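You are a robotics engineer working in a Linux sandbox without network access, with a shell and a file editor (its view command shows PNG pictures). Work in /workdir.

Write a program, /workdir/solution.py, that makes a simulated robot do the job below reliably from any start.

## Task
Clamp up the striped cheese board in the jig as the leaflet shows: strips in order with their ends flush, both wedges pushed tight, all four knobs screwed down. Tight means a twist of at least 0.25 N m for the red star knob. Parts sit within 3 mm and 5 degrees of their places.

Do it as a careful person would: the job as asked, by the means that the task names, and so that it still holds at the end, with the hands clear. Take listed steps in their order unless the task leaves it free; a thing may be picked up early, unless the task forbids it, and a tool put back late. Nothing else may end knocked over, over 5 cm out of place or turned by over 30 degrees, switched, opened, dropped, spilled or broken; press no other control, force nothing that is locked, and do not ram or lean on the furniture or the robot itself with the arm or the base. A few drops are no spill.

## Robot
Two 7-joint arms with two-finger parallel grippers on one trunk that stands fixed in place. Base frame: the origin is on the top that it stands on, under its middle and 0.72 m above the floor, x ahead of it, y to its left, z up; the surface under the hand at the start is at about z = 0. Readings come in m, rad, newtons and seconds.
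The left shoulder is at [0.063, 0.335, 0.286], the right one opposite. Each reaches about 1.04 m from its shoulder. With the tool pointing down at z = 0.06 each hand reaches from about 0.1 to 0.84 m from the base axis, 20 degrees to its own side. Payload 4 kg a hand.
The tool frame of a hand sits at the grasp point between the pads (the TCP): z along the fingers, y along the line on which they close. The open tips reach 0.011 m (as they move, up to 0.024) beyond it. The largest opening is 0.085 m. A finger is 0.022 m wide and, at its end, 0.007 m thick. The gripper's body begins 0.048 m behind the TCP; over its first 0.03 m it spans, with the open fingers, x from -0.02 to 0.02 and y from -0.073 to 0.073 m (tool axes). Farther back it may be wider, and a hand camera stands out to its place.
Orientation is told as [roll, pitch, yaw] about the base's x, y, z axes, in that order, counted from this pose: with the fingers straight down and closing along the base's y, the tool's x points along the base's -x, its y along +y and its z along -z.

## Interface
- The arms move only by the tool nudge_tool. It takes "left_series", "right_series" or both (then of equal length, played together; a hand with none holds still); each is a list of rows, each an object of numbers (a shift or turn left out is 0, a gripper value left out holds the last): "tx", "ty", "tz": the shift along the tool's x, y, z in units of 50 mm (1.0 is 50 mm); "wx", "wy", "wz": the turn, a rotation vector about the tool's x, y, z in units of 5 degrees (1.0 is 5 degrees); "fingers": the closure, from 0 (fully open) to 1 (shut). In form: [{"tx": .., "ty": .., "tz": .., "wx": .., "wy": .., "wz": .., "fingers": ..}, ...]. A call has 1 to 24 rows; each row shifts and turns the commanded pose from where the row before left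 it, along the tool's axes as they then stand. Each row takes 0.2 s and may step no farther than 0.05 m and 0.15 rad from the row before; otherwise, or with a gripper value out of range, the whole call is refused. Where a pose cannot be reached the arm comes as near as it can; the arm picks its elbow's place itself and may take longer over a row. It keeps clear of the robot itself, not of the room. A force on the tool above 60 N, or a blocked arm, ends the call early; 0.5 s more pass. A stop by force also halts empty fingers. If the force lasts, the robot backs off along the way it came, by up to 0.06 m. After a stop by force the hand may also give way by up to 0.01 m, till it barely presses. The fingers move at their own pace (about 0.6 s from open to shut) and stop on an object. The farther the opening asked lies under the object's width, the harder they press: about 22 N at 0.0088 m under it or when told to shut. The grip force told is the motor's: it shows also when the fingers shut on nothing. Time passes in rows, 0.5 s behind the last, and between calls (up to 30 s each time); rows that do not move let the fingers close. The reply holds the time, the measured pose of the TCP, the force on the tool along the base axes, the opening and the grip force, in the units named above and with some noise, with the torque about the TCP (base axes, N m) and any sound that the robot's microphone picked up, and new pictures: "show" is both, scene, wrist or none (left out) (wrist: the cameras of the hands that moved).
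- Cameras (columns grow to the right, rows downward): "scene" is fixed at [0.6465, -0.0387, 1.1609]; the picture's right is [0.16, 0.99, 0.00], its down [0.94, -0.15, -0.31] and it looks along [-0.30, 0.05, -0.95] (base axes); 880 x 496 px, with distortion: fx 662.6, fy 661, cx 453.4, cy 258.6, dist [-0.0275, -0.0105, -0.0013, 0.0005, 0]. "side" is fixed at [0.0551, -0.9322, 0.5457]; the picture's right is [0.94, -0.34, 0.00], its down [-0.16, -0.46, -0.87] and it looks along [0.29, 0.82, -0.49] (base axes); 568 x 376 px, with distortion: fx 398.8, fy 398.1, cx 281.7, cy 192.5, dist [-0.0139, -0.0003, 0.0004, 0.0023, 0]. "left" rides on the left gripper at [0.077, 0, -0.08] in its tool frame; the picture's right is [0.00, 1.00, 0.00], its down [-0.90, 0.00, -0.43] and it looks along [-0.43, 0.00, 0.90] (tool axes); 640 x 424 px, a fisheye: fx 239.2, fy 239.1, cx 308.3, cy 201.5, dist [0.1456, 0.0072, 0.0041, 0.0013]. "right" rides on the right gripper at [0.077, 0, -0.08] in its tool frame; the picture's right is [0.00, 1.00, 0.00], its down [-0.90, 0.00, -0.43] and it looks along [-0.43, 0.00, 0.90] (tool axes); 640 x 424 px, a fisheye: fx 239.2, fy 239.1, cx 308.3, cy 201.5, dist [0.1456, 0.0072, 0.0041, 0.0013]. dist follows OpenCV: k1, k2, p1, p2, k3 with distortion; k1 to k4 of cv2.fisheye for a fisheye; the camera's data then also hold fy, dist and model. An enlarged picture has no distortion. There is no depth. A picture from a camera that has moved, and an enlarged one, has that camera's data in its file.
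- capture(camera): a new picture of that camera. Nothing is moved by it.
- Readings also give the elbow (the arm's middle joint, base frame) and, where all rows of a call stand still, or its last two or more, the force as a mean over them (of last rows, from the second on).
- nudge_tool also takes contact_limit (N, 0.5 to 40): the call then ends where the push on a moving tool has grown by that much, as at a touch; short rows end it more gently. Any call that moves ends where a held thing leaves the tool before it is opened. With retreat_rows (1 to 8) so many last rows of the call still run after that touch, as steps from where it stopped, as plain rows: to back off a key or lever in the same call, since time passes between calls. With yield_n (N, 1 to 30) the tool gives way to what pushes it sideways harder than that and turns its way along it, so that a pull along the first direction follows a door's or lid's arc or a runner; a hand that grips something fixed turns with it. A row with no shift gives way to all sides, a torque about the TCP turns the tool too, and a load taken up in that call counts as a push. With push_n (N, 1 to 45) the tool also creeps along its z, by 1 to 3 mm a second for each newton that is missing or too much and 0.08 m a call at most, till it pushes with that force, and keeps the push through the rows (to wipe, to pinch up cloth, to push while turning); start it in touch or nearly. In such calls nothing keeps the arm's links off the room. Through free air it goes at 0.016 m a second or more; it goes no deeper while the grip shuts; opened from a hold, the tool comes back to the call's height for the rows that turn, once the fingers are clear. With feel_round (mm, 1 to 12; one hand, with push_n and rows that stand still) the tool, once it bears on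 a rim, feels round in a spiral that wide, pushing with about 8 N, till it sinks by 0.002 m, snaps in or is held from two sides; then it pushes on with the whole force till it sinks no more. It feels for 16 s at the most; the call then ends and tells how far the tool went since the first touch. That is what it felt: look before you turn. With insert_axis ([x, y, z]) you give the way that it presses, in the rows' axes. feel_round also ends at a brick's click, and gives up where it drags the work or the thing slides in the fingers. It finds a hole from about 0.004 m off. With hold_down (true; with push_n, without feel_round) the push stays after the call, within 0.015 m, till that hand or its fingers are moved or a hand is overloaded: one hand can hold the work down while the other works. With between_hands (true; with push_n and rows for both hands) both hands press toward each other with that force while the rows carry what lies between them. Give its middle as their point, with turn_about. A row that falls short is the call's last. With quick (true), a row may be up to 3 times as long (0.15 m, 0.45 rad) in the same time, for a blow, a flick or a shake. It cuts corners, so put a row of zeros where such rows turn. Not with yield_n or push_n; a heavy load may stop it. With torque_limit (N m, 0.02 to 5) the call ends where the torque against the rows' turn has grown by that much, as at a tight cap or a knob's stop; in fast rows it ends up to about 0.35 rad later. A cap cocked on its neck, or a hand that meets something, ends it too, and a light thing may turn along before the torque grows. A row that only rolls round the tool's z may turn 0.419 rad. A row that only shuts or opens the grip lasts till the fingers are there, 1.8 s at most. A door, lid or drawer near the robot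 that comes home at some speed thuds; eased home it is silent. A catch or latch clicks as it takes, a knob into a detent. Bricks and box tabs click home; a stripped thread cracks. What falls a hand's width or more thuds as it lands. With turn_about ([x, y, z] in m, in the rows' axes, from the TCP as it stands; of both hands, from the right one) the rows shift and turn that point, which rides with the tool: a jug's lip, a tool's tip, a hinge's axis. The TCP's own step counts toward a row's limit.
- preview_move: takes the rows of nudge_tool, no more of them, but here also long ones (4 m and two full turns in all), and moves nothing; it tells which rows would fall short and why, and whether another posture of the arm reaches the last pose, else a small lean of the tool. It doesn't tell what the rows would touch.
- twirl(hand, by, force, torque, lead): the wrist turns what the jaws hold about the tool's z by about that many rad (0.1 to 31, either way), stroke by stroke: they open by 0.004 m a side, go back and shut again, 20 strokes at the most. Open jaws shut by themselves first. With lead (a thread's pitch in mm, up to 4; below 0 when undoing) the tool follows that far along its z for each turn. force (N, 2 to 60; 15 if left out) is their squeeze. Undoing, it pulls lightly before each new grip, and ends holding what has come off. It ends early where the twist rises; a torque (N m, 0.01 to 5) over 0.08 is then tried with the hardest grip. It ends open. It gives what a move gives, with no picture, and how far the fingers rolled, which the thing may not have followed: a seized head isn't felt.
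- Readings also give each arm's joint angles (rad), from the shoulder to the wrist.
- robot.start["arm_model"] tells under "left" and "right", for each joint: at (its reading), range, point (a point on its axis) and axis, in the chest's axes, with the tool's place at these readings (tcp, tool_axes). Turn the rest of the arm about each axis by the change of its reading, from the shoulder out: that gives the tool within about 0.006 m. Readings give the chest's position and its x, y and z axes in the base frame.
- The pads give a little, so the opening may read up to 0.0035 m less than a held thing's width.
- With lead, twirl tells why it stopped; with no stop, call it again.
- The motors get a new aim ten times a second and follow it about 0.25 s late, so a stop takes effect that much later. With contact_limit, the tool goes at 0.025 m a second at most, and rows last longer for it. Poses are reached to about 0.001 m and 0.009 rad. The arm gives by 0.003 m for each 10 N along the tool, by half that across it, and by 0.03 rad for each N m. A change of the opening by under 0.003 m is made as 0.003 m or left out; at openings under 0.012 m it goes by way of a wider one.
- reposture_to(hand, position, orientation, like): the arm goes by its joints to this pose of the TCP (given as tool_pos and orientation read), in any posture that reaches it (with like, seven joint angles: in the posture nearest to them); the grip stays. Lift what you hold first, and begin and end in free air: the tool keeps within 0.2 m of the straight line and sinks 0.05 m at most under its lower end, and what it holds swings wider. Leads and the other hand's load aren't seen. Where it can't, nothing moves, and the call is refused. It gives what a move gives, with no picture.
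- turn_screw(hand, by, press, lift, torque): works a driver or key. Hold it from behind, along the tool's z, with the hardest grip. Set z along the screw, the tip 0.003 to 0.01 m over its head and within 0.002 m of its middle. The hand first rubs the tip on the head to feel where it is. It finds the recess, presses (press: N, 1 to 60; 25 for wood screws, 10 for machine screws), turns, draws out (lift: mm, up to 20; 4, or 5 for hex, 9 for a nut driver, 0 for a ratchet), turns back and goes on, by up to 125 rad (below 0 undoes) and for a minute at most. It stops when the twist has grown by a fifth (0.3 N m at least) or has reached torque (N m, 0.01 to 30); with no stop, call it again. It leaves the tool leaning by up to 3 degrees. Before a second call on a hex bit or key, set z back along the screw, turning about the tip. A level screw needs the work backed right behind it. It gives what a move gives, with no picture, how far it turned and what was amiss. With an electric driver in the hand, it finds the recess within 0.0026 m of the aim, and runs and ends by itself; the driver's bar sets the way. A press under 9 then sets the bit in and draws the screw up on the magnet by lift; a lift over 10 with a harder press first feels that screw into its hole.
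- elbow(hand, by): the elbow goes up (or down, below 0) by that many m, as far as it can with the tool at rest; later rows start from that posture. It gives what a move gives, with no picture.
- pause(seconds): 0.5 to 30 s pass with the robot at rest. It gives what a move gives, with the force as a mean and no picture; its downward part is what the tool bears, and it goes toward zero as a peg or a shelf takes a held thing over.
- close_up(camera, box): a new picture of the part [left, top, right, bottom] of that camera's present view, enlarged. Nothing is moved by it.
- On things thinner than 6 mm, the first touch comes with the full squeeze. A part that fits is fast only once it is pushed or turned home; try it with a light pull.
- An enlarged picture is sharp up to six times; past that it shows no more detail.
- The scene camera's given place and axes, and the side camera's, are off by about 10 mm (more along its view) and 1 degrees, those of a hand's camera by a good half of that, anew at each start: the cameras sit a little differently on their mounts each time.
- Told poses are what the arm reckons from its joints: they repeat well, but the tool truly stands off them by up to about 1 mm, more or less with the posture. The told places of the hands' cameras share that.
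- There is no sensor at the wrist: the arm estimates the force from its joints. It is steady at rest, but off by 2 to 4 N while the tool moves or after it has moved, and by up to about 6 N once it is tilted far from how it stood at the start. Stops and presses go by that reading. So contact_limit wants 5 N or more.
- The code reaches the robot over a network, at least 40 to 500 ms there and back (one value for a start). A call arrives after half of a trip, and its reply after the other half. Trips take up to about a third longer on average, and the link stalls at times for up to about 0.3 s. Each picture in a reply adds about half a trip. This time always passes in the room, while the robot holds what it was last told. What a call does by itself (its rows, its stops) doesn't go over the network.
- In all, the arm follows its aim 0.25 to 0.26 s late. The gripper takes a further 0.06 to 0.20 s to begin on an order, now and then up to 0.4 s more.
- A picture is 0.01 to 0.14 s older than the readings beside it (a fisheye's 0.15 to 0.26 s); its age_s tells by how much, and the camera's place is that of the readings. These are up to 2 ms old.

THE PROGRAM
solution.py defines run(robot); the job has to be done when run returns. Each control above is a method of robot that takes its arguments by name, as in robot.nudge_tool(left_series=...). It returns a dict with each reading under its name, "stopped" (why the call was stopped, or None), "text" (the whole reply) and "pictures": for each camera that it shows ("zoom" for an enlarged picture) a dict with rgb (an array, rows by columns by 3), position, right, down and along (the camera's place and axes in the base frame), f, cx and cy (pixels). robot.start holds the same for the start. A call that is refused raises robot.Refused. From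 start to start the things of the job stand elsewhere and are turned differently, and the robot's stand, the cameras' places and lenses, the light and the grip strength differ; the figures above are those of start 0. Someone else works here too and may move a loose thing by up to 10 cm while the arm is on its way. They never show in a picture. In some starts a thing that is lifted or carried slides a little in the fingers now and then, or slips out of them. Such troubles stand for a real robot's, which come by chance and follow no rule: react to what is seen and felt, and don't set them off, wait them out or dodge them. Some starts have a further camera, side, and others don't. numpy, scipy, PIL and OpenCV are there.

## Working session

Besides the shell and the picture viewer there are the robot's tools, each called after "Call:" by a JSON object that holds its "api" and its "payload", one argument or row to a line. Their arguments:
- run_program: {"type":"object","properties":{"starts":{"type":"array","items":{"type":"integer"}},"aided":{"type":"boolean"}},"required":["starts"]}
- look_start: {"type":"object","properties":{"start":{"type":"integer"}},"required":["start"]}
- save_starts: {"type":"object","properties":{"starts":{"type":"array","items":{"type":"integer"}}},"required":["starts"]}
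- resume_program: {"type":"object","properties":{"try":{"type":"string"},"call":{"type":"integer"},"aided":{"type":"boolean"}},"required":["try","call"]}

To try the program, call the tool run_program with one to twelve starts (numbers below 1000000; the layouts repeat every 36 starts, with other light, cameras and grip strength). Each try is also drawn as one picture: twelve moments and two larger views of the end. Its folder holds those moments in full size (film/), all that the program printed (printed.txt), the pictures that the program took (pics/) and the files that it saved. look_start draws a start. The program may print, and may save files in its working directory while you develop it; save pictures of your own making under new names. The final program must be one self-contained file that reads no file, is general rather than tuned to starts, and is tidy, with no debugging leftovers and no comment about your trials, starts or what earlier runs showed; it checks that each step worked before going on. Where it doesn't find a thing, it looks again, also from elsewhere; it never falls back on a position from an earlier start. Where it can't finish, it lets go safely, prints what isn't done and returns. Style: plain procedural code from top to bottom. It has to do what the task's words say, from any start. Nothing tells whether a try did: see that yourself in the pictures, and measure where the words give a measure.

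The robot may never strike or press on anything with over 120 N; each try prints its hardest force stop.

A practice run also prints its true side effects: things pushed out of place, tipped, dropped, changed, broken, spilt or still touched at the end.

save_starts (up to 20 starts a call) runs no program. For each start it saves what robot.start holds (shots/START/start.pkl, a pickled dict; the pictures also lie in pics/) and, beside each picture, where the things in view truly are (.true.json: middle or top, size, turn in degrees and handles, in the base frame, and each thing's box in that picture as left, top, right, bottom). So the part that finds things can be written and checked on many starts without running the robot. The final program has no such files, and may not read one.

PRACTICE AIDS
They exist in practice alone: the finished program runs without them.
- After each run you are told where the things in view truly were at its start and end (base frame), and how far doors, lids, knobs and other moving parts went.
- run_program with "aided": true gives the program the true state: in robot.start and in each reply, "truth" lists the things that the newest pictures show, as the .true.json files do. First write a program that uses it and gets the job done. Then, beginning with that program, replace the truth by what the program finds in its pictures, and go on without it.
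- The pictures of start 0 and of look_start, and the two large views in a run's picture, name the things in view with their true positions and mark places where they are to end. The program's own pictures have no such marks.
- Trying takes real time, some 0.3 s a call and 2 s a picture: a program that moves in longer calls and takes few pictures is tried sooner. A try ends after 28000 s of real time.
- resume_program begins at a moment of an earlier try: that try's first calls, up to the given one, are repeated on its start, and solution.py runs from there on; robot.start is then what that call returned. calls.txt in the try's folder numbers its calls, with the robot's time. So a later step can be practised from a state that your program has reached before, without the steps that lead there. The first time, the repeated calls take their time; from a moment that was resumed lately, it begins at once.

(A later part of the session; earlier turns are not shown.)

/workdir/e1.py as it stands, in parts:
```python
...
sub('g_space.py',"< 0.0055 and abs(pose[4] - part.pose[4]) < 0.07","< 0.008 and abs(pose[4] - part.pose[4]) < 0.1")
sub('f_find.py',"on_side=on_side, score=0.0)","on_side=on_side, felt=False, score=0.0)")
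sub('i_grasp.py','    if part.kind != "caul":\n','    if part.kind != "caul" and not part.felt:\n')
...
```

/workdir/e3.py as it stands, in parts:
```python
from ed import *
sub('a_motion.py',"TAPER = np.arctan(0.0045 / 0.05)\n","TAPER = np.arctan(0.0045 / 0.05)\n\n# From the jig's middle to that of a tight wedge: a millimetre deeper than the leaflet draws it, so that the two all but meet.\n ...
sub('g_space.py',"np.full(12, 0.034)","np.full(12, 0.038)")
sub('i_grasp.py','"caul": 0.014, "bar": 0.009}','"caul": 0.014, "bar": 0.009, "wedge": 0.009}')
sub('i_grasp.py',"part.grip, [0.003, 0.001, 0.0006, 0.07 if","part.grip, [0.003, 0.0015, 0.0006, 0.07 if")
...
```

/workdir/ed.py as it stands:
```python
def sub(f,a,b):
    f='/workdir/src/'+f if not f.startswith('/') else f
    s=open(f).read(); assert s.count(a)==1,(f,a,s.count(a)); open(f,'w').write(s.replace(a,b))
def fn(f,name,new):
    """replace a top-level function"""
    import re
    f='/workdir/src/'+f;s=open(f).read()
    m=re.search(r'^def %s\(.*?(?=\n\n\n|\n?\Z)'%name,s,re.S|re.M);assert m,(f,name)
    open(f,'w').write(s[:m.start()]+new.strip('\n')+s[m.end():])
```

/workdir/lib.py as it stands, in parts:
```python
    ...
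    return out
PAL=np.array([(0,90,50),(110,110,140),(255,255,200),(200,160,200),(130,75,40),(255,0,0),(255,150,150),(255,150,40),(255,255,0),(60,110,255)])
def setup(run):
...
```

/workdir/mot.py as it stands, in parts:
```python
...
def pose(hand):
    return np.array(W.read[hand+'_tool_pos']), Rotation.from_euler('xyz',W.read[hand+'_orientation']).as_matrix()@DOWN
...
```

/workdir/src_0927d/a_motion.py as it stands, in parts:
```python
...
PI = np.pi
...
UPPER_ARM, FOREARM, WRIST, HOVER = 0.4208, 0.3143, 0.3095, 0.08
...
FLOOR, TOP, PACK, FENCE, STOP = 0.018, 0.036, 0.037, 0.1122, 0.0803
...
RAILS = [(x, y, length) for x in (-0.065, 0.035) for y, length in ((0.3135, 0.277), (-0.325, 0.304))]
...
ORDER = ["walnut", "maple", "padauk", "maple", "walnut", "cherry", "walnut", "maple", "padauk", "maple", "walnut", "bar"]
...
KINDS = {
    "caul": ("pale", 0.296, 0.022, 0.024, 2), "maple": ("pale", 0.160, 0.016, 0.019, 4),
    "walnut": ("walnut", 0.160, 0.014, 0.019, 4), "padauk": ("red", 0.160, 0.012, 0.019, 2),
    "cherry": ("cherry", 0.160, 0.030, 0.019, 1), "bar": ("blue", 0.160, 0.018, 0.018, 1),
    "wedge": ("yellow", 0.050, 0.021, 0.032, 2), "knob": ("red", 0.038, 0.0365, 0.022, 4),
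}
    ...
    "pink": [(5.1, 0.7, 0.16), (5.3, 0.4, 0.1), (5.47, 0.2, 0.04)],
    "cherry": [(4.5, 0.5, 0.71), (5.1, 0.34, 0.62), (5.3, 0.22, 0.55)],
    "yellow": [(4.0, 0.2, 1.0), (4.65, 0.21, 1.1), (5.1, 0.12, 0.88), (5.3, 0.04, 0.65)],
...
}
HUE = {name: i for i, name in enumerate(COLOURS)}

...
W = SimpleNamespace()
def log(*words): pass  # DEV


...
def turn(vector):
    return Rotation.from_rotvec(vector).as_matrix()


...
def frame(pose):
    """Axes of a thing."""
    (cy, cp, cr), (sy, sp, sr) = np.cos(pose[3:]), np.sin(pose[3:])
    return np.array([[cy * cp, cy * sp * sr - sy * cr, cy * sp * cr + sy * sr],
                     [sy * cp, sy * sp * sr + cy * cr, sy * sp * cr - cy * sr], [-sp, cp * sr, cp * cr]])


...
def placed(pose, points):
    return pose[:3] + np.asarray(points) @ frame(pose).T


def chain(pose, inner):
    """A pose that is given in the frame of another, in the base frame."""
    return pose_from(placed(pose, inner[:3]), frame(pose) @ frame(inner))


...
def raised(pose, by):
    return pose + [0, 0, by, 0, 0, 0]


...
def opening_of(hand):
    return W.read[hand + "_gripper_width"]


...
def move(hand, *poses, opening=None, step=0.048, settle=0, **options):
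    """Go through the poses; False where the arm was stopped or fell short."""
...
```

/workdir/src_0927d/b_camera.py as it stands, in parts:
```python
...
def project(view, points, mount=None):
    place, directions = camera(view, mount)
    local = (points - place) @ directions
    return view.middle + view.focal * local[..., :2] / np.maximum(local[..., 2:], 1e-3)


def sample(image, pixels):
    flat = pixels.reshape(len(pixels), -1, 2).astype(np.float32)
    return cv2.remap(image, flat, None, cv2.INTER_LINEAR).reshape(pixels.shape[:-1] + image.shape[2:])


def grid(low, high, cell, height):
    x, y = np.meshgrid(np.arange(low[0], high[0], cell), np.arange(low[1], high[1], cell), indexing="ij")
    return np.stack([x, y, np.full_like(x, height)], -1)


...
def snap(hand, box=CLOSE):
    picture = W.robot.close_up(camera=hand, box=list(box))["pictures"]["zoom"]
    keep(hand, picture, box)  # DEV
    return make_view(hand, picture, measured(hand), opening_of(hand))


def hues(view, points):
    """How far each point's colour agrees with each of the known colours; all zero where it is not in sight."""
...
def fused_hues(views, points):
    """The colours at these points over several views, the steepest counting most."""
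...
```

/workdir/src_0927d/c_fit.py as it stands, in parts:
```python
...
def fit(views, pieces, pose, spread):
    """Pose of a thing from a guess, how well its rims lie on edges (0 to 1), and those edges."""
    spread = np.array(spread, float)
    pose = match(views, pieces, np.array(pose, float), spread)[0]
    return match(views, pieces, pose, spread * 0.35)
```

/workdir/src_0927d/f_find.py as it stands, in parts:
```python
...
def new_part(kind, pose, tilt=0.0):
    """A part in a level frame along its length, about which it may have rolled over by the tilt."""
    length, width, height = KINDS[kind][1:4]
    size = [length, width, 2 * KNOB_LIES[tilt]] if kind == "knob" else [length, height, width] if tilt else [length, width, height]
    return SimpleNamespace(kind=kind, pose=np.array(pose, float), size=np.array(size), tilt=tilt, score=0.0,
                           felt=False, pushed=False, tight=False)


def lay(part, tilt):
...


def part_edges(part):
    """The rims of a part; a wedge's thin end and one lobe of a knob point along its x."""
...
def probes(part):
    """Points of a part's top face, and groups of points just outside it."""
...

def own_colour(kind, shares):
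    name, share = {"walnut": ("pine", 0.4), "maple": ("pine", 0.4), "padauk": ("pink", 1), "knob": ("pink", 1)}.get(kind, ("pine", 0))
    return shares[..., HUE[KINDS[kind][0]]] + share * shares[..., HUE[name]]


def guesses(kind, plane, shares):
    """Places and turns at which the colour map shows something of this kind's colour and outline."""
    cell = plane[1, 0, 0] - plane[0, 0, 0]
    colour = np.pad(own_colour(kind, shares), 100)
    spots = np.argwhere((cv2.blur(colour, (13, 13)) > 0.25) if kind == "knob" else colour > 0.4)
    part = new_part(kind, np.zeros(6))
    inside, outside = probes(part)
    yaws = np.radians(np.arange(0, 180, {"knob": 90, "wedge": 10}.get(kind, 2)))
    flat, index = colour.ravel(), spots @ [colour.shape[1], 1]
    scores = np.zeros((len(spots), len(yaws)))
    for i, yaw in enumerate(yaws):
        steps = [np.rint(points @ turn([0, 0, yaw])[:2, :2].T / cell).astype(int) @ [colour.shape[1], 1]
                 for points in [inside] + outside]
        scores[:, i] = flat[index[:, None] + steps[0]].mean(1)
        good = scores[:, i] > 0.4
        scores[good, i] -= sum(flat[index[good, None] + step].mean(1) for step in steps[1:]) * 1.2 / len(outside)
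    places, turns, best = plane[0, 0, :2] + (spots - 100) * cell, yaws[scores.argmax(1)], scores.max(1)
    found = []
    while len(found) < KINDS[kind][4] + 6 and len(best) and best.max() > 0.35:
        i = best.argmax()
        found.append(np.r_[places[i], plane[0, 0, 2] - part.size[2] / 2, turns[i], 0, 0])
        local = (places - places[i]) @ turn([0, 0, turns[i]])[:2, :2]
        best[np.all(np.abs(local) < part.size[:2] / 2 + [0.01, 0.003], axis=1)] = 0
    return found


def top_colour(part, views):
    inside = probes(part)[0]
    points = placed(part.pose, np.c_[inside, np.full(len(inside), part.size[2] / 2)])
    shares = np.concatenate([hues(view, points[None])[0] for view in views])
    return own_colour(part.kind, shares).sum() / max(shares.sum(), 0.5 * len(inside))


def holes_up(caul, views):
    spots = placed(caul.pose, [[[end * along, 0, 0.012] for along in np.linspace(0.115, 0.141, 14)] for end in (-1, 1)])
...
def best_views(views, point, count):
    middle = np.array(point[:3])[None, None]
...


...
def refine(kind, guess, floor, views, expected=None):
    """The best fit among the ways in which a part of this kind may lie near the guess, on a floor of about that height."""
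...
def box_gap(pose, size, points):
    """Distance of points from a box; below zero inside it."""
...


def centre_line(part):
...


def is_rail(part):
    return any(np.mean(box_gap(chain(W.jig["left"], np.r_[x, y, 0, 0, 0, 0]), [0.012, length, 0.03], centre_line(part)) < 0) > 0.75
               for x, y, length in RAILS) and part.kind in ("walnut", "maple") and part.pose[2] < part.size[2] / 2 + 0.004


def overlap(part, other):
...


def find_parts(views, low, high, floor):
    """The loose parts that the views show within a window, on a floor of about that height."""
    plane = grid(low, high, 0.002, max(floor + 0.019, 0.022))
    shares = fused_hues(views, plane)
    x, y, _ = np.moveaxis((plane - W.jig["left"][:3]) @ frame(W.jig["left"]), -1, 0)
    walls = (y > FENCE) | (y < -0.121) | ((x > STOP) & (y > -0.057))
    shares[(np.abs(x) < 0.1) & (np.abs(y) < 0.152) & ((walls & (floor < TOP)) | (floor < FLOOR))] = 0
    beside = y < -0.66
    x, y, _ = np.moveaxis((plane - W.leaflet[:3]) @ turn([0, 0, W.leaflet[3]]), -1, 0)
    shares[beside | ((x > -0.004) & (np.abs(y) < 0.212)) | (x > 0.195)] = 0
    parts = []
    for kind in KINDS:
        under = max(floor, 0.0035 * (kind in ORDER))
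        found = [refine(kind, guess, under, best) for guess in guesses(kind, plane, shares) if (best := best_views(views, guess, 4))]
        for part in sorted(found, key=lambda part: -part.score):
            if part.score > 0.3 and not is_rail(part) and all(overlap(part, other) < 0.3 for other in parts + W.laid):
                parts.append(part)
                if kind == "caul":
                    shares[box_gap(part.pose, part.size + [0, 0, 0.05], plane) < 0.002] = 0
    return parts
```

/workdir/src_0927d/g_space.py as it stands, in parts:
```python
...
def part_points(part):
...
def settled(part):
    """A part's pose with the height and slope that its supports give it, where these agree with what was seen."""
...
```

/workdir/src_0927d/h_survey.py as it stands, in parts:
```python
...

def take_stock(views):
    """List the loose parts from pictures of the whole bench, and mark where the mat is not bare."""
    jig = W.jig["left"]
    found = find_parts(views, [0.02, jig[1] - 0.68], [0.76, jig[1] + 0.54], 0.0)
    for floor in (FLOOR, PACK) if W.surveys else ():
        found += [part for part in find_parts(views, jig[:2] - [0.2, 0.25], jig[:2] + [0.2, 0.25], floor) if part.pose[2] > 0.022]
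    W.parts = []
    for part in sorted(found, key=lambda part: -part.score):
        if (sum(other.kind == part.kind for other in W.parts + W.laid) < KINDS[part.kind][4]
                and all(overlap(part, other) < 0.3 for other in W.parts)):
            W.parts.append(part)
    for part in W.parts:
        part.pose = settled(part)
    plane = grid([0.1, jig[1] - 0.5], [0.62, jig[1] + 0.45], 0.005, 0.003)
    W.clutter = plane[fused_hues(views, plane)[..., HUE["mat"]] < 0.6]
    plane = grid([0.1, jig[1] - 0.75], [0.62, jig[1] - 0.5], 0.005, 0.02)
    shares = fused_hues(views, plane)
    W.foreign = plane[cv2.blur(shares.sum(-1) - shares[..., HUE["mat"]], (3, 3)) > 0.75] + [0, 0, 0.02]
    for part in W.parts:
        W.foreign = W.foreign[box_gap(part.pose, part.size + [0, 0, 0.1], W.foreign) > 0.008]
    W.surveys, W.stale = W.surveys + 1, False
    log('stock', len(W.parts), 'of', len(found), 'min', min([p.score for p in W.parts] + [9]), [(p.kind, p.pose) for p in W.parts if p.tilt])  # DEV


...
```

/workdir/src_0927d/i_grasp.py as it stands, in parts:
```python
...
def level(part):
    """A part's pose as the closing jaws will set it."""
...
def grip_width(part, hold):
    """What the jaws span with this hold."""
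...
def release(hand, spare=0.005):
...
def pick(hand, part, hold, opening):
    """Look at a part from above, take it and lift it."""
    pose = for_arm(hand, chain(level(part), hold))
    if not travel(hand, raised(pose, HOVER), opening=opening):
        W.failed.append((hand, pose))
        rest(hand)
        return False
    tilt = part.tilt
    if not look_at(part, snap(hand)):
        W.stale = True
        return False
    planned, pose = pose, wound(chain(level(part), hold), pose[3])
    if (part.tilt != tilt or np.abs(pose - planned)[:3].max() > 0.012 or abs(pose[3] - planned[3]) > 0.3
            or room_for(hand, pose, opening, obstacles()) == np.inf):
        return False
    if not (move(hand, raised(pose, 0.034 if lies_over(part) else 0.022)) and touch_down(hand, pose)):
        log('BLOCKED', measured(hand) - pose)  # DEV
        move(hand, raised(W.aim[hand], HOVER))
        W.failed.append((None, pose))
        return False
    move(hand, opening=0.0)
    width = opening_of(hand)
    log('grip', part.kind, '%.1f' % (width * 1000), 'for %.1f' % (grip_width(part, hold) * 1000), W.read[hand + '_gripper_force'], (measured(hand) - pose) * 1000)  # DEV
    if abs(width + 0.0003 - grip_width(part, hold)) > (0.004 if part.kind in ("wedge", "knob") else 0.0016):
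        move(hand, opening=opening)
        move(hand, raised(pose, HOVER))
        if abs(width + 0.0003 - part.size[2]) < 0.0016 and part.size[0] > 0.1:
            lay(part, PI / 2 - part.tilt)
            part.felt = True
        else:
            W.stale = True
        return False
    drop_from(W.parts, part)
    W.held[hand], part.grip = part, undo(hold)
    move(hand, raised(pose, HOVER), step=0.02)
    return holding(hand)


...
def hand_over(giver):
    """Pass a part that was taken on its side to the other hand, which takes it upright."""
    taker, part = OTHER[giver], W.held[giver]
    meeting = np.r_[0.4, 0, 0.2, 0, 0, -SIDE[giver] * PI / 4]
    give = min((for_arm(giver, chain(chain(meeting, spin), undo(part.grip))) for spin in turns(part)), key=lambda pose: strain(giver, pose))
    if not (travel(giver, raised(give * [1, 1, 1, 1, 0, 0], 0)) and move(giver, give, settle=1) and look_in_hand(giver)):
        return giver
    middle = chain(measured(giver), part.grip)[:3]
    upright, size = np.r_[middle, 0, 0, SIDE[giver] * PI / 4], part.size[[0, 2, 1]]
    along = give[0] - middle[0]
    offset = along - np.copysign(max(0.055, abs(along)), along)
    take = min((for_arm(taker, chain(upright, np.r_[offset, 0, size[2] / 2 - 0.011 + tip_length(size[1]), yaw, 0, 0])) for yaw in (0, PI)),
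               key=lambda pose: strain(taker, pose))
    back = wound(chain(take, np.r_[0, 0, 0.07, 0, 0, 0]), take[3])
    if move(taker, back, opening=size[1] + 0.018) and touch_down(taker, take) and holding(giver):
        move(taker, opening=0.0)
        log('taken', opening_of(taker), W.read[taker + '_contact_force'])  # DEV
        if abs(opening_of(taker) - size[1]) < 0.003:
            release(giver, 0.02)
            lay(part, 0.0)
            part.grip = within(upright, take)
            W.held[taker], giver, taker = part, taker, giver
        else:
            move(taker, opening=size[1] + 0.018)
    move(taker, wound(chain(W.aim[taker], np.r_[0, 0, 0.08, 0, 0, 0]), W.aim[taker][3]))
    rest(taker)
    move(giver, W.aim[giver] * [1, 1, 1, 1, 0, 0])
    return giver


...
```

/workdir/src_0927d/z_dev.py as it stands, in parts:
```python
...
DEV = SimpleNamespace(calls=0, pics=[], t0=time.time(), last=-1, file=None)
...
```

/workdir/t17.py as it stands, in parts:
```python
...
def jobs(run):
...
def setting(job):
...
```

View /workdir/v/a.png

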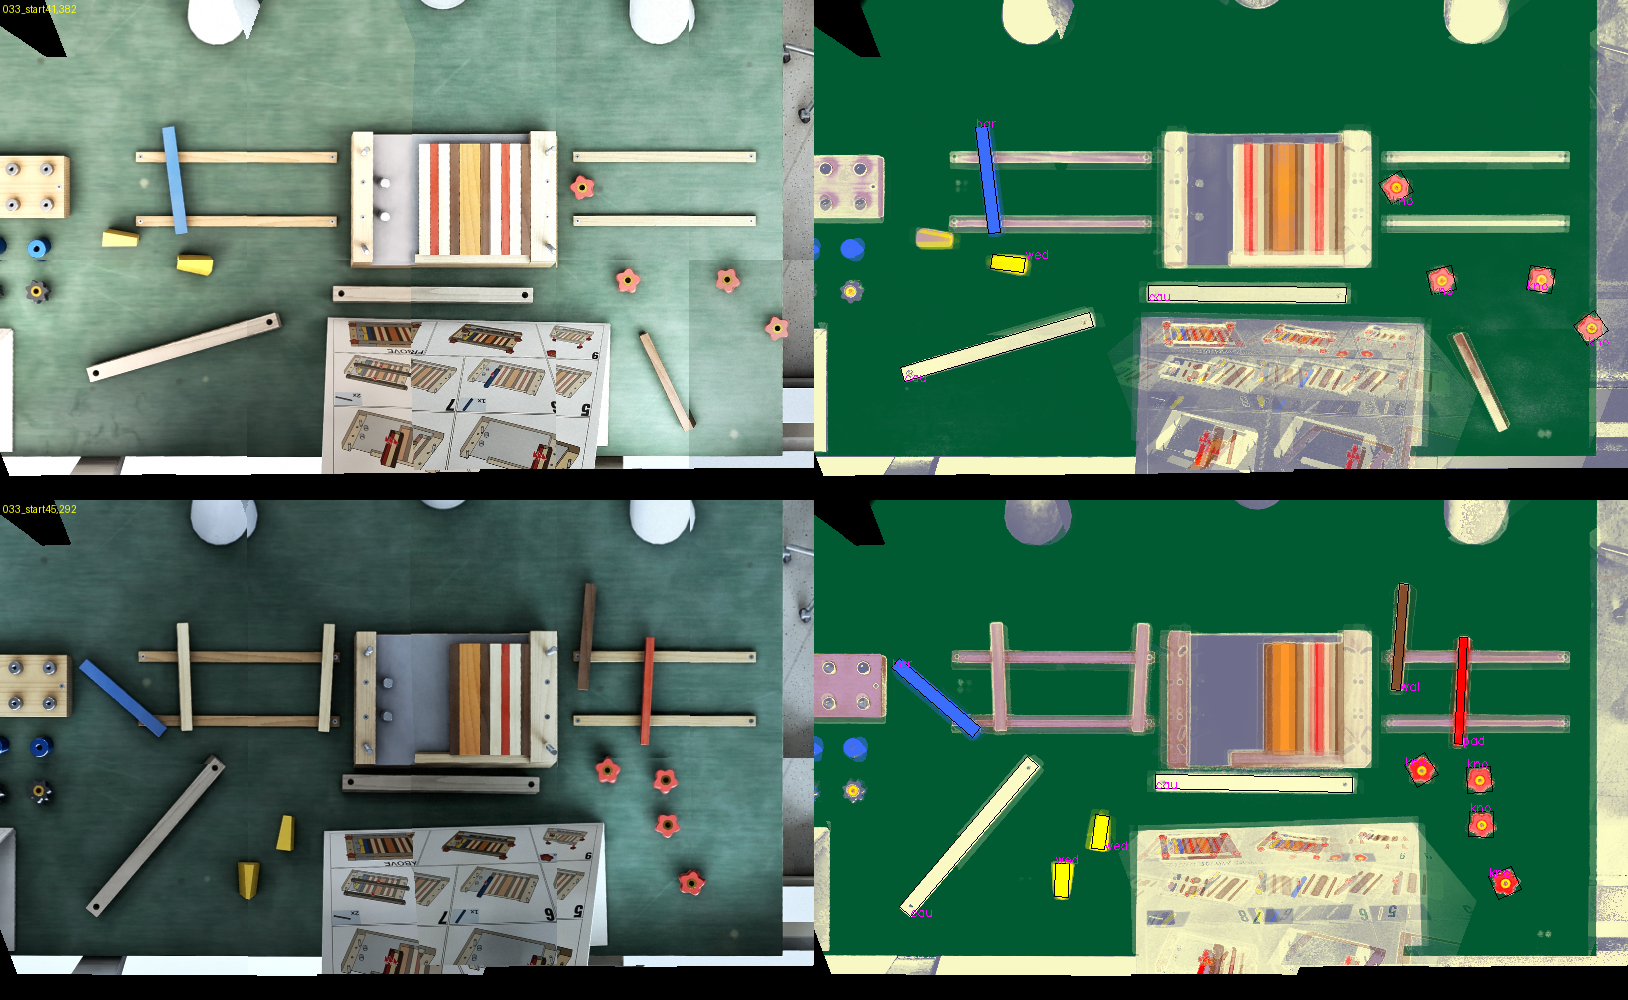

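```bash
cd /workdir && cat > e.py <<'EOF'
from ed import *
fn('f_find.py','own_colour','''
def own_colour(kind, shares):
    name, share = {"walnut": ("pine", 0.4), "maple": ("pine", 0.6), "padauk": ("pink", 1), "knob": ("pink", 1)}.get(kind, ("pine", 0))
    return shares[..., HUE[KINDS[kind][0]]] + share * shares[..., HUE[name]]


def any_colour(shares):
    """The share of all colours but those of the mat and of the jig's floor."""
    return shares.sum(-1) - shares[..., HUE["mat"]] - shares[..., HUE["grey"]]
''')
sub('f_find.py','''def guesses(kind, plane, shares):
    """Places and turns at which the colour map shows something of this kind's colour and outline."""
    cell = plane[1, 0, 0] - plane[0, 0, 0]
    colour = np.pad(own_colour(kind, shares), 100)
''','''def guesses(kind, plane, colour):
    """Places and turns at which the map of a colour shows something of this kind's outline."""
    cell, colour = plane[1, 0, 0] - plane[0, 0, 0], np.pad(colour, 100)
''')
fn('f_find.py','top_colour','''
def top_colour(part, views):
    """How far a part's top shows its colour; as glare and shade change colours, a wrong one counts half."""
    inside = probes(part)[0]
    points = placed(part.pose, np.c_[inside, np.full(len(inside), part.size[2] / 2)])
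    shares = np.concatenate([hues(view, points[None])[0] for view in views]).sum(0)
    return max(own_colour(part.kind, shares), 0.5 * any_colour(shares) * (part.kind != "knob")) / max(shares.sum(), 0.5 * len(inside))
''')
fn('f_find.py','is_rail','''
def is_rail(part):
    return any(np.mean(box_gap(chain(W.jig["left"], np.r_[x, y, 0, 0, 0, 0]), [0.012, length, 0.03], centre_line(part)) < 0) > 0.75
               for x, y, length in RAILS) and part.kind != "knob" and part.pose[2] < part.size[2] / 2 + 0.004
''')
fn('f_find.py','find_parts','''
def colour_map(views, low, high, floor):
    """A level map of the colours within a window, without the jig's walls, the leaflets and what lies beyond them."""
    plane = grid(low, high, 0.002, max(floor + 0.019, 0.022))
    shares = fused_hues(views, plane)
    x, y, _ = np.moveaxis((plane - W.jig["left"][:3]) @ frame(W.jig["left"]), -1, 0)
    walls = (y > FENCE) | (y < -0.121) | ((x > STOP) & (y > -0.057))
    shares[(np.abs(x) < 0.1) & (np.abs(y) < 0.152) & ((walls & (floor < TOP)) | (floor < FLOOR))] = 0
    beside = y < -0.66
    x, y, _ = np.moveaxis((plane - W.leaflet[:3]) @ turn([0, 0, W.leaflet[3]]), -1, 0)
    shares[beside | ((x > -0.004) & (np.abs(y) < 0.212)) | (x > 0.195)] = 0
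    return plane, shares


def find_kind(kind, views, plane, colour, floor):
    """The loose parts of one kind that show on the map of a colour, on a floor of about that height."""
    floor, parts = max(floor, 0.0035 * (kind in ORDER)), []
    found = [refine(kind, guess, floor, best) for guess in guesses(kind, plane, colour) if (best := best_views(views, guess, 4))]
    for part in sorted(found, key=lambda part: -part.score):
        if part.score > 0.3 and not is_rail(part) and all(overlap(part, other) < 0.3 for other in parts + W.laid):
            parts.append(part)
    return parts


def find_by_colour(views, low, high, floor):
    plane, shares = colour_map(views, low, high, floor)
    parts = find_kind("caul", views, plane, own_colour("caul", shares), floor)
    for part in parts:
        shares[box_gap(part.pose, part.size + [0, 0, 0.05], plane) < 0.002] = 0
    return parts + [part for kind in KINDS if kind != "caul" for part in find_kind(kind, views, plane, own_colour(kind, shares), floor)]


def find_by_outline(views, low, high, known):
    """Parts on the mat, whatever colour they show, of those kinds of which too few are known."""
    lacking = [kind for kind in KINDS if kind != "knob" and sum(part.kind == kind for part in known) < KINDS[kind][4]]
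    if not lacking:
        return []
    plane, shares = colour_map(views, low, high, 0.0)
    for part in known:
        shares[box_gap(part.pose, part.size + [0, 0, 0.05], plane) < 0.002] = 0
    return [part for kind in lacking for part in find_kind(kind, views, plane, any_colour(shares), 0.0)]
''')
sub('h_survey.py','''def take_stock(views):
    """List the loose parts from pictures of the whole bench, and mark where the mat is not bare."""
    jig = W.jig["left"]
    found = find_parts(views, [0.02, jig[1] - 0.68], [0.76, jig[1] + 0.54], 0.0)
    for floor in (FLOOR, PACK) if W.surveys else ():
        found += [part for part in find_parts(views, jig[:2] - [0.2, 0.25], jig[:2] + [0.2, 0.25], floor) if part.pose[2] > 0.022]
    W.parts = []
    for part in sorted(found, key=lambda part: -part.score):
        if (sum(other.kind == part.kind for other in W.parts + W.laid) < KINDS[part.kind][4]
                and all(overlap(part, other) < 0.3 for other in W.parts)):
            W.parts.append(part)
''','''def likeliest(found):
    """The best of the finds: no two in one place, and no more of a kind than there are."""
    parts = []
    for part in sorted(found, key=lambda part: -part.score - part.felt):
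        if (sum(other.kind == part.kind for other in parts + W.laid) < KINDS[part.kind][4]
                and all(overlap(part, other) < 0.3 for other in parts)):
            parts.append(part)
    return parts


def take_stock(views):
    """List the loose parts from pictures of the whole bench, and mark where the mat is not bare."""
    jig = W.jig["left"]
    found = [part for part in W.parts if part.felt and look_at(part, best_views(views, part.pose, 4))]
    found += find_by_colour(views, [0.02, jig[1] - 0.68], [0.76, jig[1] + 0.54], 0.0)
    for floor in (FLOOR, PACK) if W.surveys else ():
        found += [part for part in find_by_colour(views, jig[:2] - [0.2, 0.25], jig[:2] + [0.2, 0.25], floor) if part.pose[2] > 0.022]
    sure = [part for part in likeliest(found) if part.score > 0.42]
    W.parts = likeliest(found + find_by_outline(views, [0.1, jig[1] - 0.56], [0.73, jig[1] + 0.52], sure + W.laid))
''')
fn('i_grasp.py','look_at','''
def look_at(part, views):
    """Renew a loose part's pose; False where it is not there."""
    if not views:
        return False
    seen = refine(part.kind, level(part), part.pose[2] - part.size[2] / 2, views, part.tilt)
    log('look', part.kind, (seen.pose - part.pose) * 1000, seen.tilt, '%.2f' % seen.score)  # DEV
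    if seen.score < 0.33:
        return False
    if part.kind != "caul" and not part.felt:
        lay(part, seen.tilt)
    part.pose = seen.pose
    part.pose = settled(part)
    if not (part.kind == "knob" and part.tilt):
        part.pose = fit(views, part_edges(part), part.pose, [0.0015, 0.0015, 1e-5, 0.02, 1e-5, 1e-5])[0]
    log('settled', (part.pose - seen.pose) * 1000, part.pose * 1000)  # DEV
    return True


def as_felt(part, width):
    """What a part is and how it lies, going by its width between the jaws; None where no such part is that wide."""
    ways = [(part.kind, 0.0), (part.kind, PI / 2)] + [(kind, 0.0) for kind in ORDER[:-1] if part.kind in ORDER[:-1]]
    errors = [abs(new_part(kind, part.pose, tilt).size[1] - width - 0.0001) for kind, tilt in ways]
    return ways[np.argmin(errors)] if min(errors) < 0.0016 else None
''')
sub('i_grasp.py','look_at(part, snap(hand))','look_at(part, [snap(hand)])')
sub('i_grasp.py','''    if abs(width + 0.0003 - grip_width(part, hold)) > (0.004 if part.kind in ("wedge", "knob") else 0.0016):
        move(hand, opening=opening)
        move(hand, raised(pose, HOVER))
        if abs(width + 0.0003 - part.size[2]) < 0.0016 and part.size[0] > 0.1:
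            lay(part, PI / 2 - part.tilt)
            part.felt = True
        else:
            W.stale = True
        return False
''','''    felt = as_felt(part, width) if part.size[0] > 0.1 else None
    if felt != (part.kind, part.tilt) and (part.size[0] > 0.1 or abs(width - grip_width(part, hold)) > 0.004):
        move(hand, opening=max(opening, width + 0.004))
        move(hand, raised(pose, HOVER))
        if felt:
            part.kind, part.felt = felt[0], True
            lay(part, felt[1])
        else:
            W.stale = True
        return False
''')
sub('i_grasp.py','''        if abs(opening_of(taker) - size[1]) < 0.003:
            release(giver, 0.02)
            lay(part, 0.0)
''','''        felt = as_felt(part, opening_of(taker))
        if felt and not felt[1]:
            release(giver, 0.02)
            part.kind, part.felt = felt[0], True
            lay(part, 0.0)
''')
EOF
python e.py && time OMP_NUM_THREADS=1 python t17.py '033_*' 4 2>&1 | sort | cut -c1-250
```

```text
033_start36 63 11 9s lack {} ['maple [0, -1, -2, -7, 0, 21] side1/0 0.55'] min 0.54
033_start37 129 10 14s lack {} ['FALSE maple [ 0.467 -0.34   0.009  1.464] 0.62'] min 0.39
033_start37 63 11 12s lack {} [] min 0.39
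033_start38 393 10 19s lack {} ['FALSE walnut [ 0.349 -0.035  0.027  0.001] 0.58'] min 0.54
033_start38 63 11 11s lack {} [] min 0.56
033_start39 63 11 9s lack {} [] min 0.43
033_start40 411 10 23s lack {} [] min 0.46
033_start40 449 10 21s lack {} ['bar [-3, -10, -3, -20, 0, 49] side0/25 0.57'] min 0.44
033_start40 63 11 9s lack {} ['bar [1, 0, -3, 2, 0, -389] side0/25 0.61', 'maple [1, -1, -1, 3, 58, 76] side1/3 0.57'] min 0.44
033_start41 382 10 21s lack {} [] min 0.40
033_start41 412 10 24s lack {} [] min 0.43
033_start41 442 10 25s lack {} [] min 0.41
033_start41 63 11 12s lack {} [] min 0.43
033_start42 440 10 20s lack {} [] min 0.44
033_start42 470 10 24s lack {} [] min 0.39
033_start42 500 10 20s lack {} [] min 0.42
033_start42 63 11 12s lack {} ['maple [1, -1, -1, -2, 60, 6] side1/3 0.53', 'maple [2, 0, -2, 11, 0, -23] side1/0 0.52'] min 0.42
033_start43 363 10 19s lack {} ['walnut [-1, 3, 2, -2, 0, 48] side0/90 0.46'] min 0.46
033_start43 515 10 19s lack {} ['FALSE wedge [ 0.239 -0.306  0.011  2.364] 0.56', 'caul [4, -7, 21, 5, 19, 15] side0/0 0.53'] min 0.45
033_start43 559 10 20s lack {} ['FALSE wedge [ 0.172 -0.138  0.016  1.492] 0.68'] min 0.45
033_start43 63 11 11s lack {} ['maple [-2, 0, -2, 0, 0, 1] side1/0 0.51'] min 0.44
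033_start44 180 10 20s lack {'walnut': 1} ['maple [0, -7, -2, 19, -64, 3] side1/4 0.55', 'FALSE maple [0.622 0.404 0.009 3.112] 0.49'] min 0.32
033_start44 322 10 20s lack {} ['maple [0, -7, -2, 17, -64, -12] side1/4 0.57', 'caul [5, 7, 23, -7, -18, 65] side0/0 0.45'] min 0.41
033_start44 444 10 26s lack {} [] min 0.30
033_start44 63 11 10s lack {'walnut': 1} ['FALSE maple [ 0.623  0.405  0.009 -0.032] 0.48'] min 0.30
033_start45 292 10 23s lack {} [] min 0.52
033_start45 322 10 27s lack {} [] min 0.41
033_start45 352 10 23s lack {} [] min 0.47
033_start45 63 11 14s lack {} [] min 0.50
033_start46 620 10 19s lack {} [] min 0.43
033_start46 63 11 10s lack {} [] min 0.41
033_start47 63 11 10s lack {} [] min 0.49
real	5m17.747s
user	9m58.378s
sys	0m23.383s
```

```bash
cd /workdir && python t18.py 033_start44,63 033_start44,322 2>&1 | tail -3
```

```text
(no output)
```

View /workdir/v/a.png

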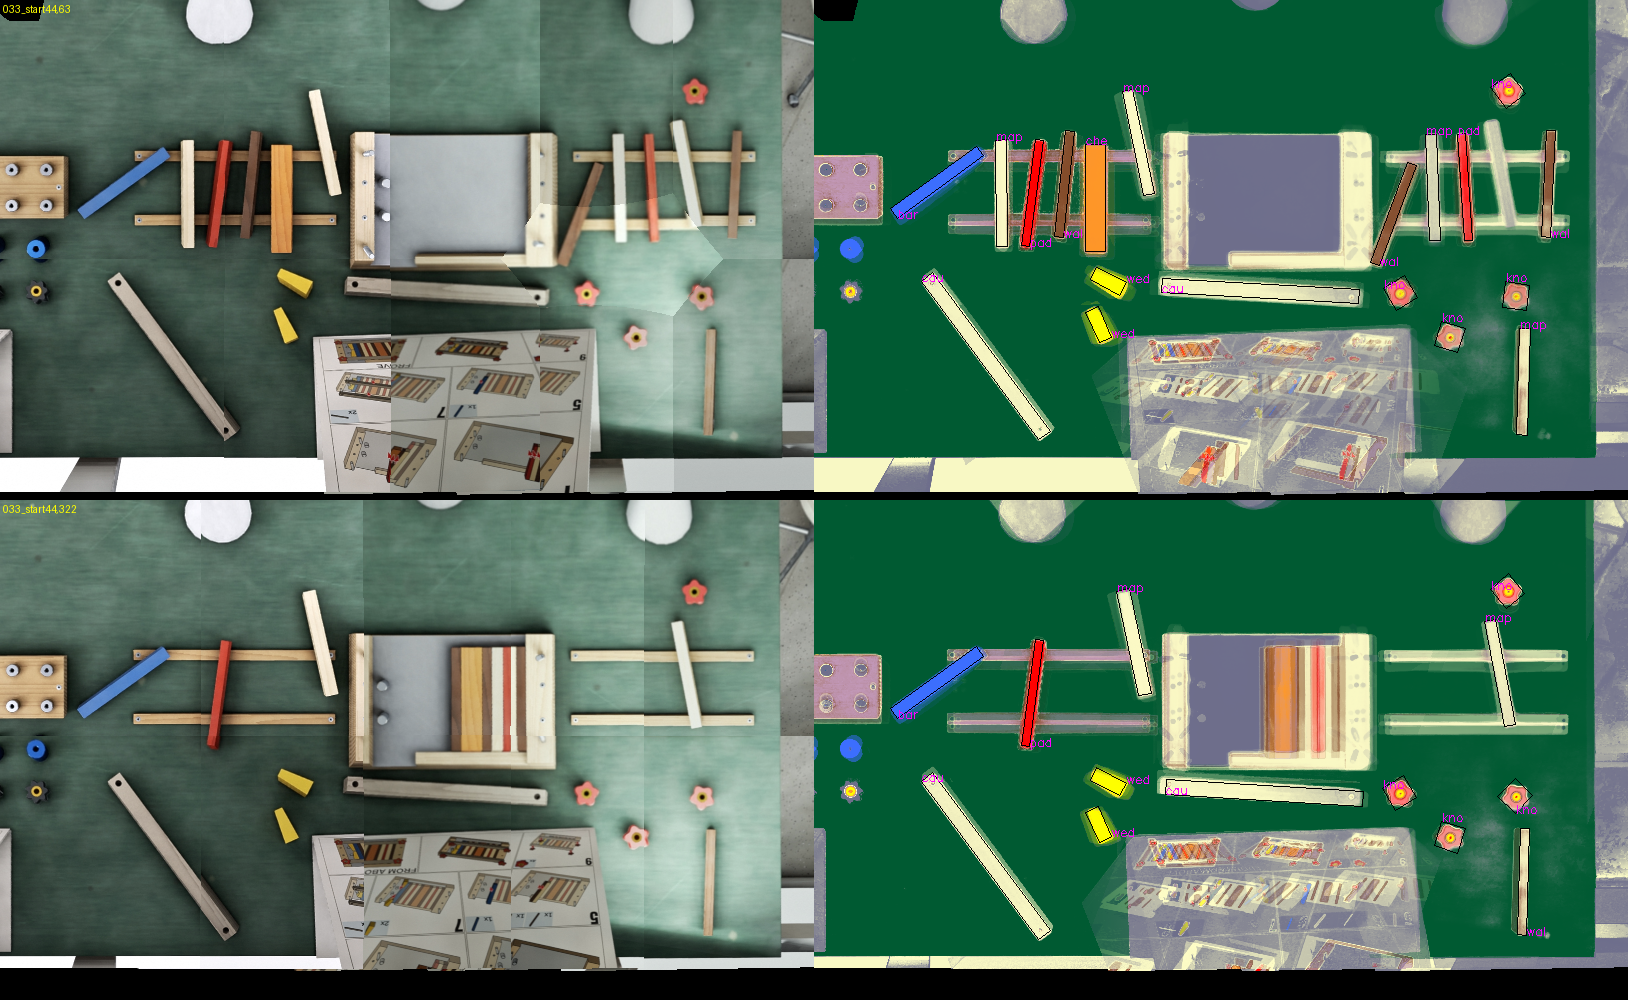

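```bash
cd /workdir && cat > e.py <<'EOF'
from ed import *
fn('f_find.py','any_colour','''
def any_colour(shares, ground):
    return shares.sum(-1) - shares[..., HUE[ground]]


def over_jig(points):
    return box_gap(W.jig["left"], [0.19, 0.295, 1], points).min() < 0
''')
sub('f_find.py','''    return max(own_colour(part.kind, shares), 0.5 * any_colour(shares) * (part.kind != "knob")) / max(shares.sum(), 0.5 * len(inside))''',
'''    wrong = 0.0 if part.kind == "knob" else any_colour(shares, "grey" if over_jig(part.pose[:3]) else "mat")
    return max(own_colour(part.kind, shares), 0.5 * wrong) / max(shares.sum(), 0.5 * len(inside))''')
sub('f_find.py','any_colour(shares), 0.0)','any_colour(shares, "mat"), 0.0)')
sub('h_survey.py','''        found += [part for part in find_by_colour(views, jig[:2] - [0.2, 0.25], jig[:2] + [0.2, 0.25], floor) if part.pose[2] > 0.022]''',
'''        found += [part for part in find_by_colour(views, jig[:2] - [0.2, 0.25], jig[:2] + [0.2, 0.25], floor) if is_stray(part)]''')
fn('i_grasp.py','strays','''
def is_stray(part):
    """Whether a part lies in or on the jig."""
    return part.pose[2] > 0.017 and over_jig(part_points(part))


def strays():
    return [part for part in W.parts if is_stray(part)]
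''')
sub('h_survey.py','if is_stray(part)]','if is_stray(part) and part.pose[2] > 0.022]')
EOF
python e.py && time OMP_NUM_THREADS=1 python t17.py '033_*4[1345]' 4 2>&1 | sort | cut -c1-250
```

```text
033_start41 382 10 19s lack {} [] min 0.40
033_start41 412 10 21s lack {} [] min 0.43
033_start41 442 10 19s lack {} [] min 0.41
033_start41 63 11 9s lack {} [] min 0.43
033_start43 363 10 17s lack {} ['walnut [-1, 3, 2, -2, 0, 48] side0/90 0.46'] min 0.46
033_start43 515 10 17s lack {} ['FALSE wedge [ 0.239 -0.306  0.011  2.364] 0.56'] min 0.45
033_start43 559 10 24s lack {} ['FALSE wedge [ 0.172 -0.138  0.016  1.492] 0.68'] min 0.45
033_start43 63 11 9s lack {} ['maple [-2, 0, -2, 0, 0, 1] side1/0 0.51'] min 0.44
033_start44 180 10 17s lack {'walnut': 1} ['maple [0, -7, -2, 19, -64, 3] side1/4 0.55', 'FALSE maple [0.622 0.404 0.009 3.112] 0.49'] min 0.32
033_start44 322 10 17s lack {} ['maple [0, -7, -2, 17, -64, -12] side1/4 0.57'] min 0.41
033_start44 444 10 19s lack {} [] min 0.30
033_start44 63 11 9s lack {} ['FALSE maple [ 0.623  0.405  0.009 -0.032] 0.48', 'FALSE walnut [0.31  0.37  0.013 0.187] 0.33'] min 0.30
033_start45 292 10 16s lack {} [] min 0.52
033_start45 322 10 17s lack {} [] min 0.41
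033_start45 352 10 17s lack {} [] min 0.47
033_start45 63 11 10s lack {} [] min 0.50
real	2m34.776s
user	4m40.316s
sys	0m10.358s
```

```bash
cd /workdir && cat > t19.py <<'EOF'
from t17 import *
for arg in sys.argv[1:]:
    run,b=arg.split(',');job=[j for j in jobs('runs/'+run) if j[2]==int(b)][0];V=setting(job);take_stock(V)
    for p in W.parts:
        if p.score<0.5 or p.kind=='knob':
            B=best_views(V,p.pose,4);pts=placed(p.pose,np.c_[probes(p)[0],np.full(len(probes(p)[0]),p.size[2]/2)])
            print(arg,p.kind,p.pose[:3],'%.2f col %.2f'%(p.score,top_colour(p,B)),[np.median(sample(v.rgb,project(v,pts[None]))[0],0).astype(int).tolist() for v in B], W.white['left'])
EOF
python t19.py 033_start44,63 033_start44,444 033_start41,382
```

```text
033_start44,63 walnut [0.371 0.21  0.015] 0.49 col 0.90 [[158, 122, 94], [126, 97, 76], [161, 130, 104], [138, 102, 75]] [0.971 1.009 1.02 ]
033_start44,63 caul [0.486 0.01  0.012] 0.49 col 0.86 [[150, 143, 127], [154, 149, 132], [158, 151, 134], [176, 163, 148]] [0.971 1.009 1.02 ]
033_start44,63 maple [0.623 0.405 0.009] 0.48 col 0.73 [[178, 157, 131], [197, 179, 153], [227, 210, 184]] [0.971 1.009 1.02 ]
033_start44,63 knob [0.49  0.22  0.011] 0.42 col 0.84 [[241, 156, 142], [213, 127, 113], [223, 139, 127], [204, 156, 152]] [0.971 1.009 1.02 ]
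033_start44,63 knob [0.186 0.382 0.011] 0.39 col 1.00 [[207, 99, 87], [200, 92, 81], [233, 129, 108], [0, 0, 0]] [0.971 1.009 1.02 ]
033_start44,63 walnut [0.31  0.37  0.013] 0.33 col 0.49 [[218, 222, 213], [205, 208, 197], [246, 250, 238], [206, 209, 199]] [0.971 1.009 1.02 ]
033_start44,63 knob [0.555 0.294 0.011] 0.31 col 0.52 [[218, 189, 183], [248, 226, 220], [206, 157, 149], [228, 199, 192]] [0.971 1.009 1.02 ]
033_start44,63 knob [0.494 0.393 0.011] 0.30 col 0.53 [[206, 156, 147], [247, 206, 197], [217, 185, 178], [219, 191, 186]] [0.971 1.009 1.02 ]
033_start44,444 caul [0.487 0.01  0.012] 0.49 col 0.85 [[155, 149, 132], [161, 156, 139], [155, 145, 134], [154, 148, 131]] [0.971 1.009 1.02 ]
033_start44,444 walnut [0.622 0.404 0.009] 0.48 col 0.50 [[190, 168, 140], [208, 187, 157]] [0.971 1.009 1.02 ]
033_start44,444 knob [0.187 0.383 0.011] 0.44 col 1.00 [[236, 128, 114], [214, 114, 101]] [0.971 1.009 1.02 ]
033_start44,444 knob [0.49  0.22  0.011] 0.41 col 0.88 [[224, 136, 122], [217, 175, 172], [227, 138, 126], [212, 108, 95]] [0.971 1.009 1.02 ]
033_start44,444 knob [0.556 0.294 0.011] 0.38 col 0.63 [[229, 198, 192], [218, 172, 165], [231, 201, 194]] [0.971 1.009 1.02 ]
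033_start44,444 knob [0.494 0.394 0.011] 0.30 col 0.54 [[218, 170, 158], [229, 193, 185], [243, 222, 217], [220, 203, 198]] [0.971 1.009 1.02 ]
033_start41,382 knob [0.331 0.214 0.011] 0.61 col 1.00 [[246, 140, 131], [253, 154, 148], [251, 120, 107], [252, 134, 122]] [0.959 1.002 1.039]
033_start41,382 knob [0.47  0.282 0.011] 0.61 col 0.99 [[254, 156, 147], [251, 210, 210], [227, 122, 113], [253, 153, 144]] [0.959 1.002 1.039]
033_start41,382 knob [0.542 0.506 0.011] 0.60 col 0.90 [[233, 167, 162], [0, 0, 0], [254, 189, 181]] [0.959 1.002 1.039]
033_start41,382 knob [0.469 0.431 0.011] 0.59 col 0.93 [[232, 147, 140], [252, 222, 222], [253, 175, 165], [252, 222, 223]] [0.959 1.002 1.039]
033_start41,382 walnut [0.623 0.34  0.009] 0.47 col 0.50 [[230, 213, 189], [195, 175, 150], [115, 100, 83]] [0.959 1.002 1.039]
033_start41,382 wedge [ 0.408 -0.479  0.016] 0.40 col 0.49 [[254, 254, 176], [254, 255, 175], [255, 255, 160]] [0.959 1.002 1.039]
```

```bash
cd /workdir && cat > e.py <<'EOF'
from ed import *
sub('a_motion.py','''    "cherry": [(4.5''','''    "blush": [(4.6, 0.28, 0.06), (5.3, 0.18, 0.04), (5.5, 0.12, 0.03)],
    "cherry": [(4.5''')
sub('a_motion.py','''HUE = {name''','''
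# The other colours that a kind takes on in glare or under a tinted light, and how much they count.
TINTS = {"walnut": {"pine": 0.4}, "maple": {"pine": 0.6, "blush": 0.4}, "caul": {"pine": 0.3, "blush": 0.7},
         "padauk": {"pink": 1, "blush": 0.7}, "knob": {"pink": 1, "blush": 1}}
HUE = {name''')
fn('f_find.py','own_colour','''
def own_colour(kind, shares):
    return sum(share * shares[..., HUE[name]] for name, share in {KINDS[kind][0]: 1, **TINTS.get(kind, {})}.items())
''')
sub('/workdir/lib.py','(255,150,150),','(255,150,150),(255,0,255),')
sub('i_grasp.py','''    if not look_at(part, [snap(hand)]):
        W.stale = True
''','''    if not look_at(part, [snap(hand)]):
        W.failed.append((None, pose))
        W.stale = True
''')
EOF
python e.py && python t19.py 033_start44,63 033_start44,444 | cut -c1-80; time OMP_NUM_THREADS=1 python t17.py '0[13][2-9]_*' 1 2>&1 | sort | cut -c1-250
```

```text
033_start44,63 walnut [0.371 0.21  0.015] 0.49 col 0.87 [[158, 122, 94], [126, 9
033_start44,63 caul [0.486 0.01  0.012] 0.49 col 0.86 [[150, 143, 127], [154, 14
033_start44,63 maple [0.623 0.405 0.009] 0.48 col 0.69 [[178, 157, 131], [197, 1
033_start44,63 knob [0.49  0.22  0.011] 0.43 col 0.97 [[242, 157, 143], [213, 12
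033_start44,63 knob [0.556 0.294 0.011] 0.41 col 0.94 [[218, 189, 183], [248, 22
033_start44,63 knob [0.494 0.393 0.011] 0.40 col 0.95 [[206, 156, 147], [247, 20
033_start44,63 knob [0.186 0.382 0.011] 0.39 col 1.00 [[207, 99, 87], [200, 92, 
033_start44,63 walnut [0.31  0.37  0.013] 0.33 col 0.49 [[218, 222, 213], [205, 
033_start44,444 caul [0.487 0.01  0.012] 0.49 col 0.84 [[155, 149, 132], [161, 1
033_start44,444 walnut [0.622 0.404 0.009] 0.48 col 0.50 [[190, 168, 140], [208,
033_start44,444 knob [0.187 0.383 0.011] 0.44 col 1.00 [[236, 128, 114], [214, 1
033_start44,444 knob [0.556 0.294 0.011] 0.41 col 0.96 [[229, 199, 192], [218, 1
033_start44,444 knob [0.49  0.22  0.011] 0.41 col 0.98 [[224, 136, 122], [217, 1
033_start44,444 knob [0.494 0.394 0.011] 0.39 col 0.93 [[218, 170, 158], [229, 1
012_start0 46 11 8s lack {} ['walnut [1, -1, -7, 4, 0, -5] side0/0 0.67', 'walnut [0, 0, -7, -6, 0, -5] side0/0 0.66', 'bar [-2, 0, -6, -5, 0, -27] side0/0 0.65', 'padauk [0, -1, -3, 2, 0, -12] side0/3 0.63', 'maple [1, -1, -7, 4, 0, -14] side0/0 0.6
013_start0 63 11 9s lack {} [] min 0.50
013_start1 63 11 9s lack {} [] min 0.46
013_start29 55 11 12s lack {} [] min 0.59
013_start7 63 11 10s lack {} [] min 0.42
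016_start0 63 11 9s lack {} ['maple [1, -1, -2, 1, 0, 42] side1/0 0.55', 'padauk [-3, 1, 0, -3, -56, -11] side0/3 0.48', 'walnut [-1, 3, -3, -11, 0, 28] side1/0 0.35'] min 0.35
016_start1 63 11 7s lack {} [] min 0.43
016_start29 55 11 8s lack {} [] min 0.60
016_start7 63 11 10s lack {} ['maple [0, 0, -2, 8, 0, -4] side1/0 0.54'] min 0.45
019_start0 63 11 8s lack {} [] min 0.53
019_start12 55 11 9s lack {} ['maple [0, -2, -2, -8, 0, 24] side1/0 0.57'] min 0.38
019_start16 63 11 8s lack {} [] min 0.50
019_start29 55 11 8s lack {} [] min 0.60
019_start34 55 11 8s lack {} [] min 0.56
019_start4 63 11 9s lack {} ['bar [2, 0, -3, 3, 0, -396] side0/25 0.67', 'maple [1, -1, -2, 6, 56, 70] side1/3 0.59'] min 0.46
032_start34 526 10 14s lack {} [] min 0.59
033_start36 63 11 8s lack {} ['maple [0, -1, -2, -7, 0, 21] side1/0 0.55'] min 0.54
033_start37 63 11 9s lack {} [] min 0.39
033_start38 63 11 8s lack {} [] min 0.56
033_start39 63 11 8s lack {} [] min 0.43
033_start40 63 11 10s lack {} ['bar [1, 0, -3, 2, 0, -389] side0/25 0.61', 'maple [1, -1, -1, 3, 58, 76] side1/3 0.57'] min 0.44
033_start41 63 11 10s lack {} [] min 0.43
033_start42 63 11 8s lack {} ['maple [1, -1, -1, -2, 60, 6] side1/3 0.53', 'maple [2, 0, -2, 11, 0, -23] side1/0 0.52'] min 0.42
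033_start43 63 11 8s lack {} ['maple [-2, 0, -2, 0, 0, 1] side1/0 0.51'] min 0.44
033_start44 63 11 10s lack {} ['FALSE maple [ 0.623  0.405  0.009 -0.032] 0.48', 'FALSE walnut [0.31  0.37  0.013 0.187] 0.33'] min 0.33
033_start45 63 11 8s lack {} [] min 0.50
033_start46 63 11 9s lack {} [] min 0.41
033_start47 63 11 8s lack {} [] min 0.49
real	2m29.405s
user	4m33.941s
sys	0m12.522s
```

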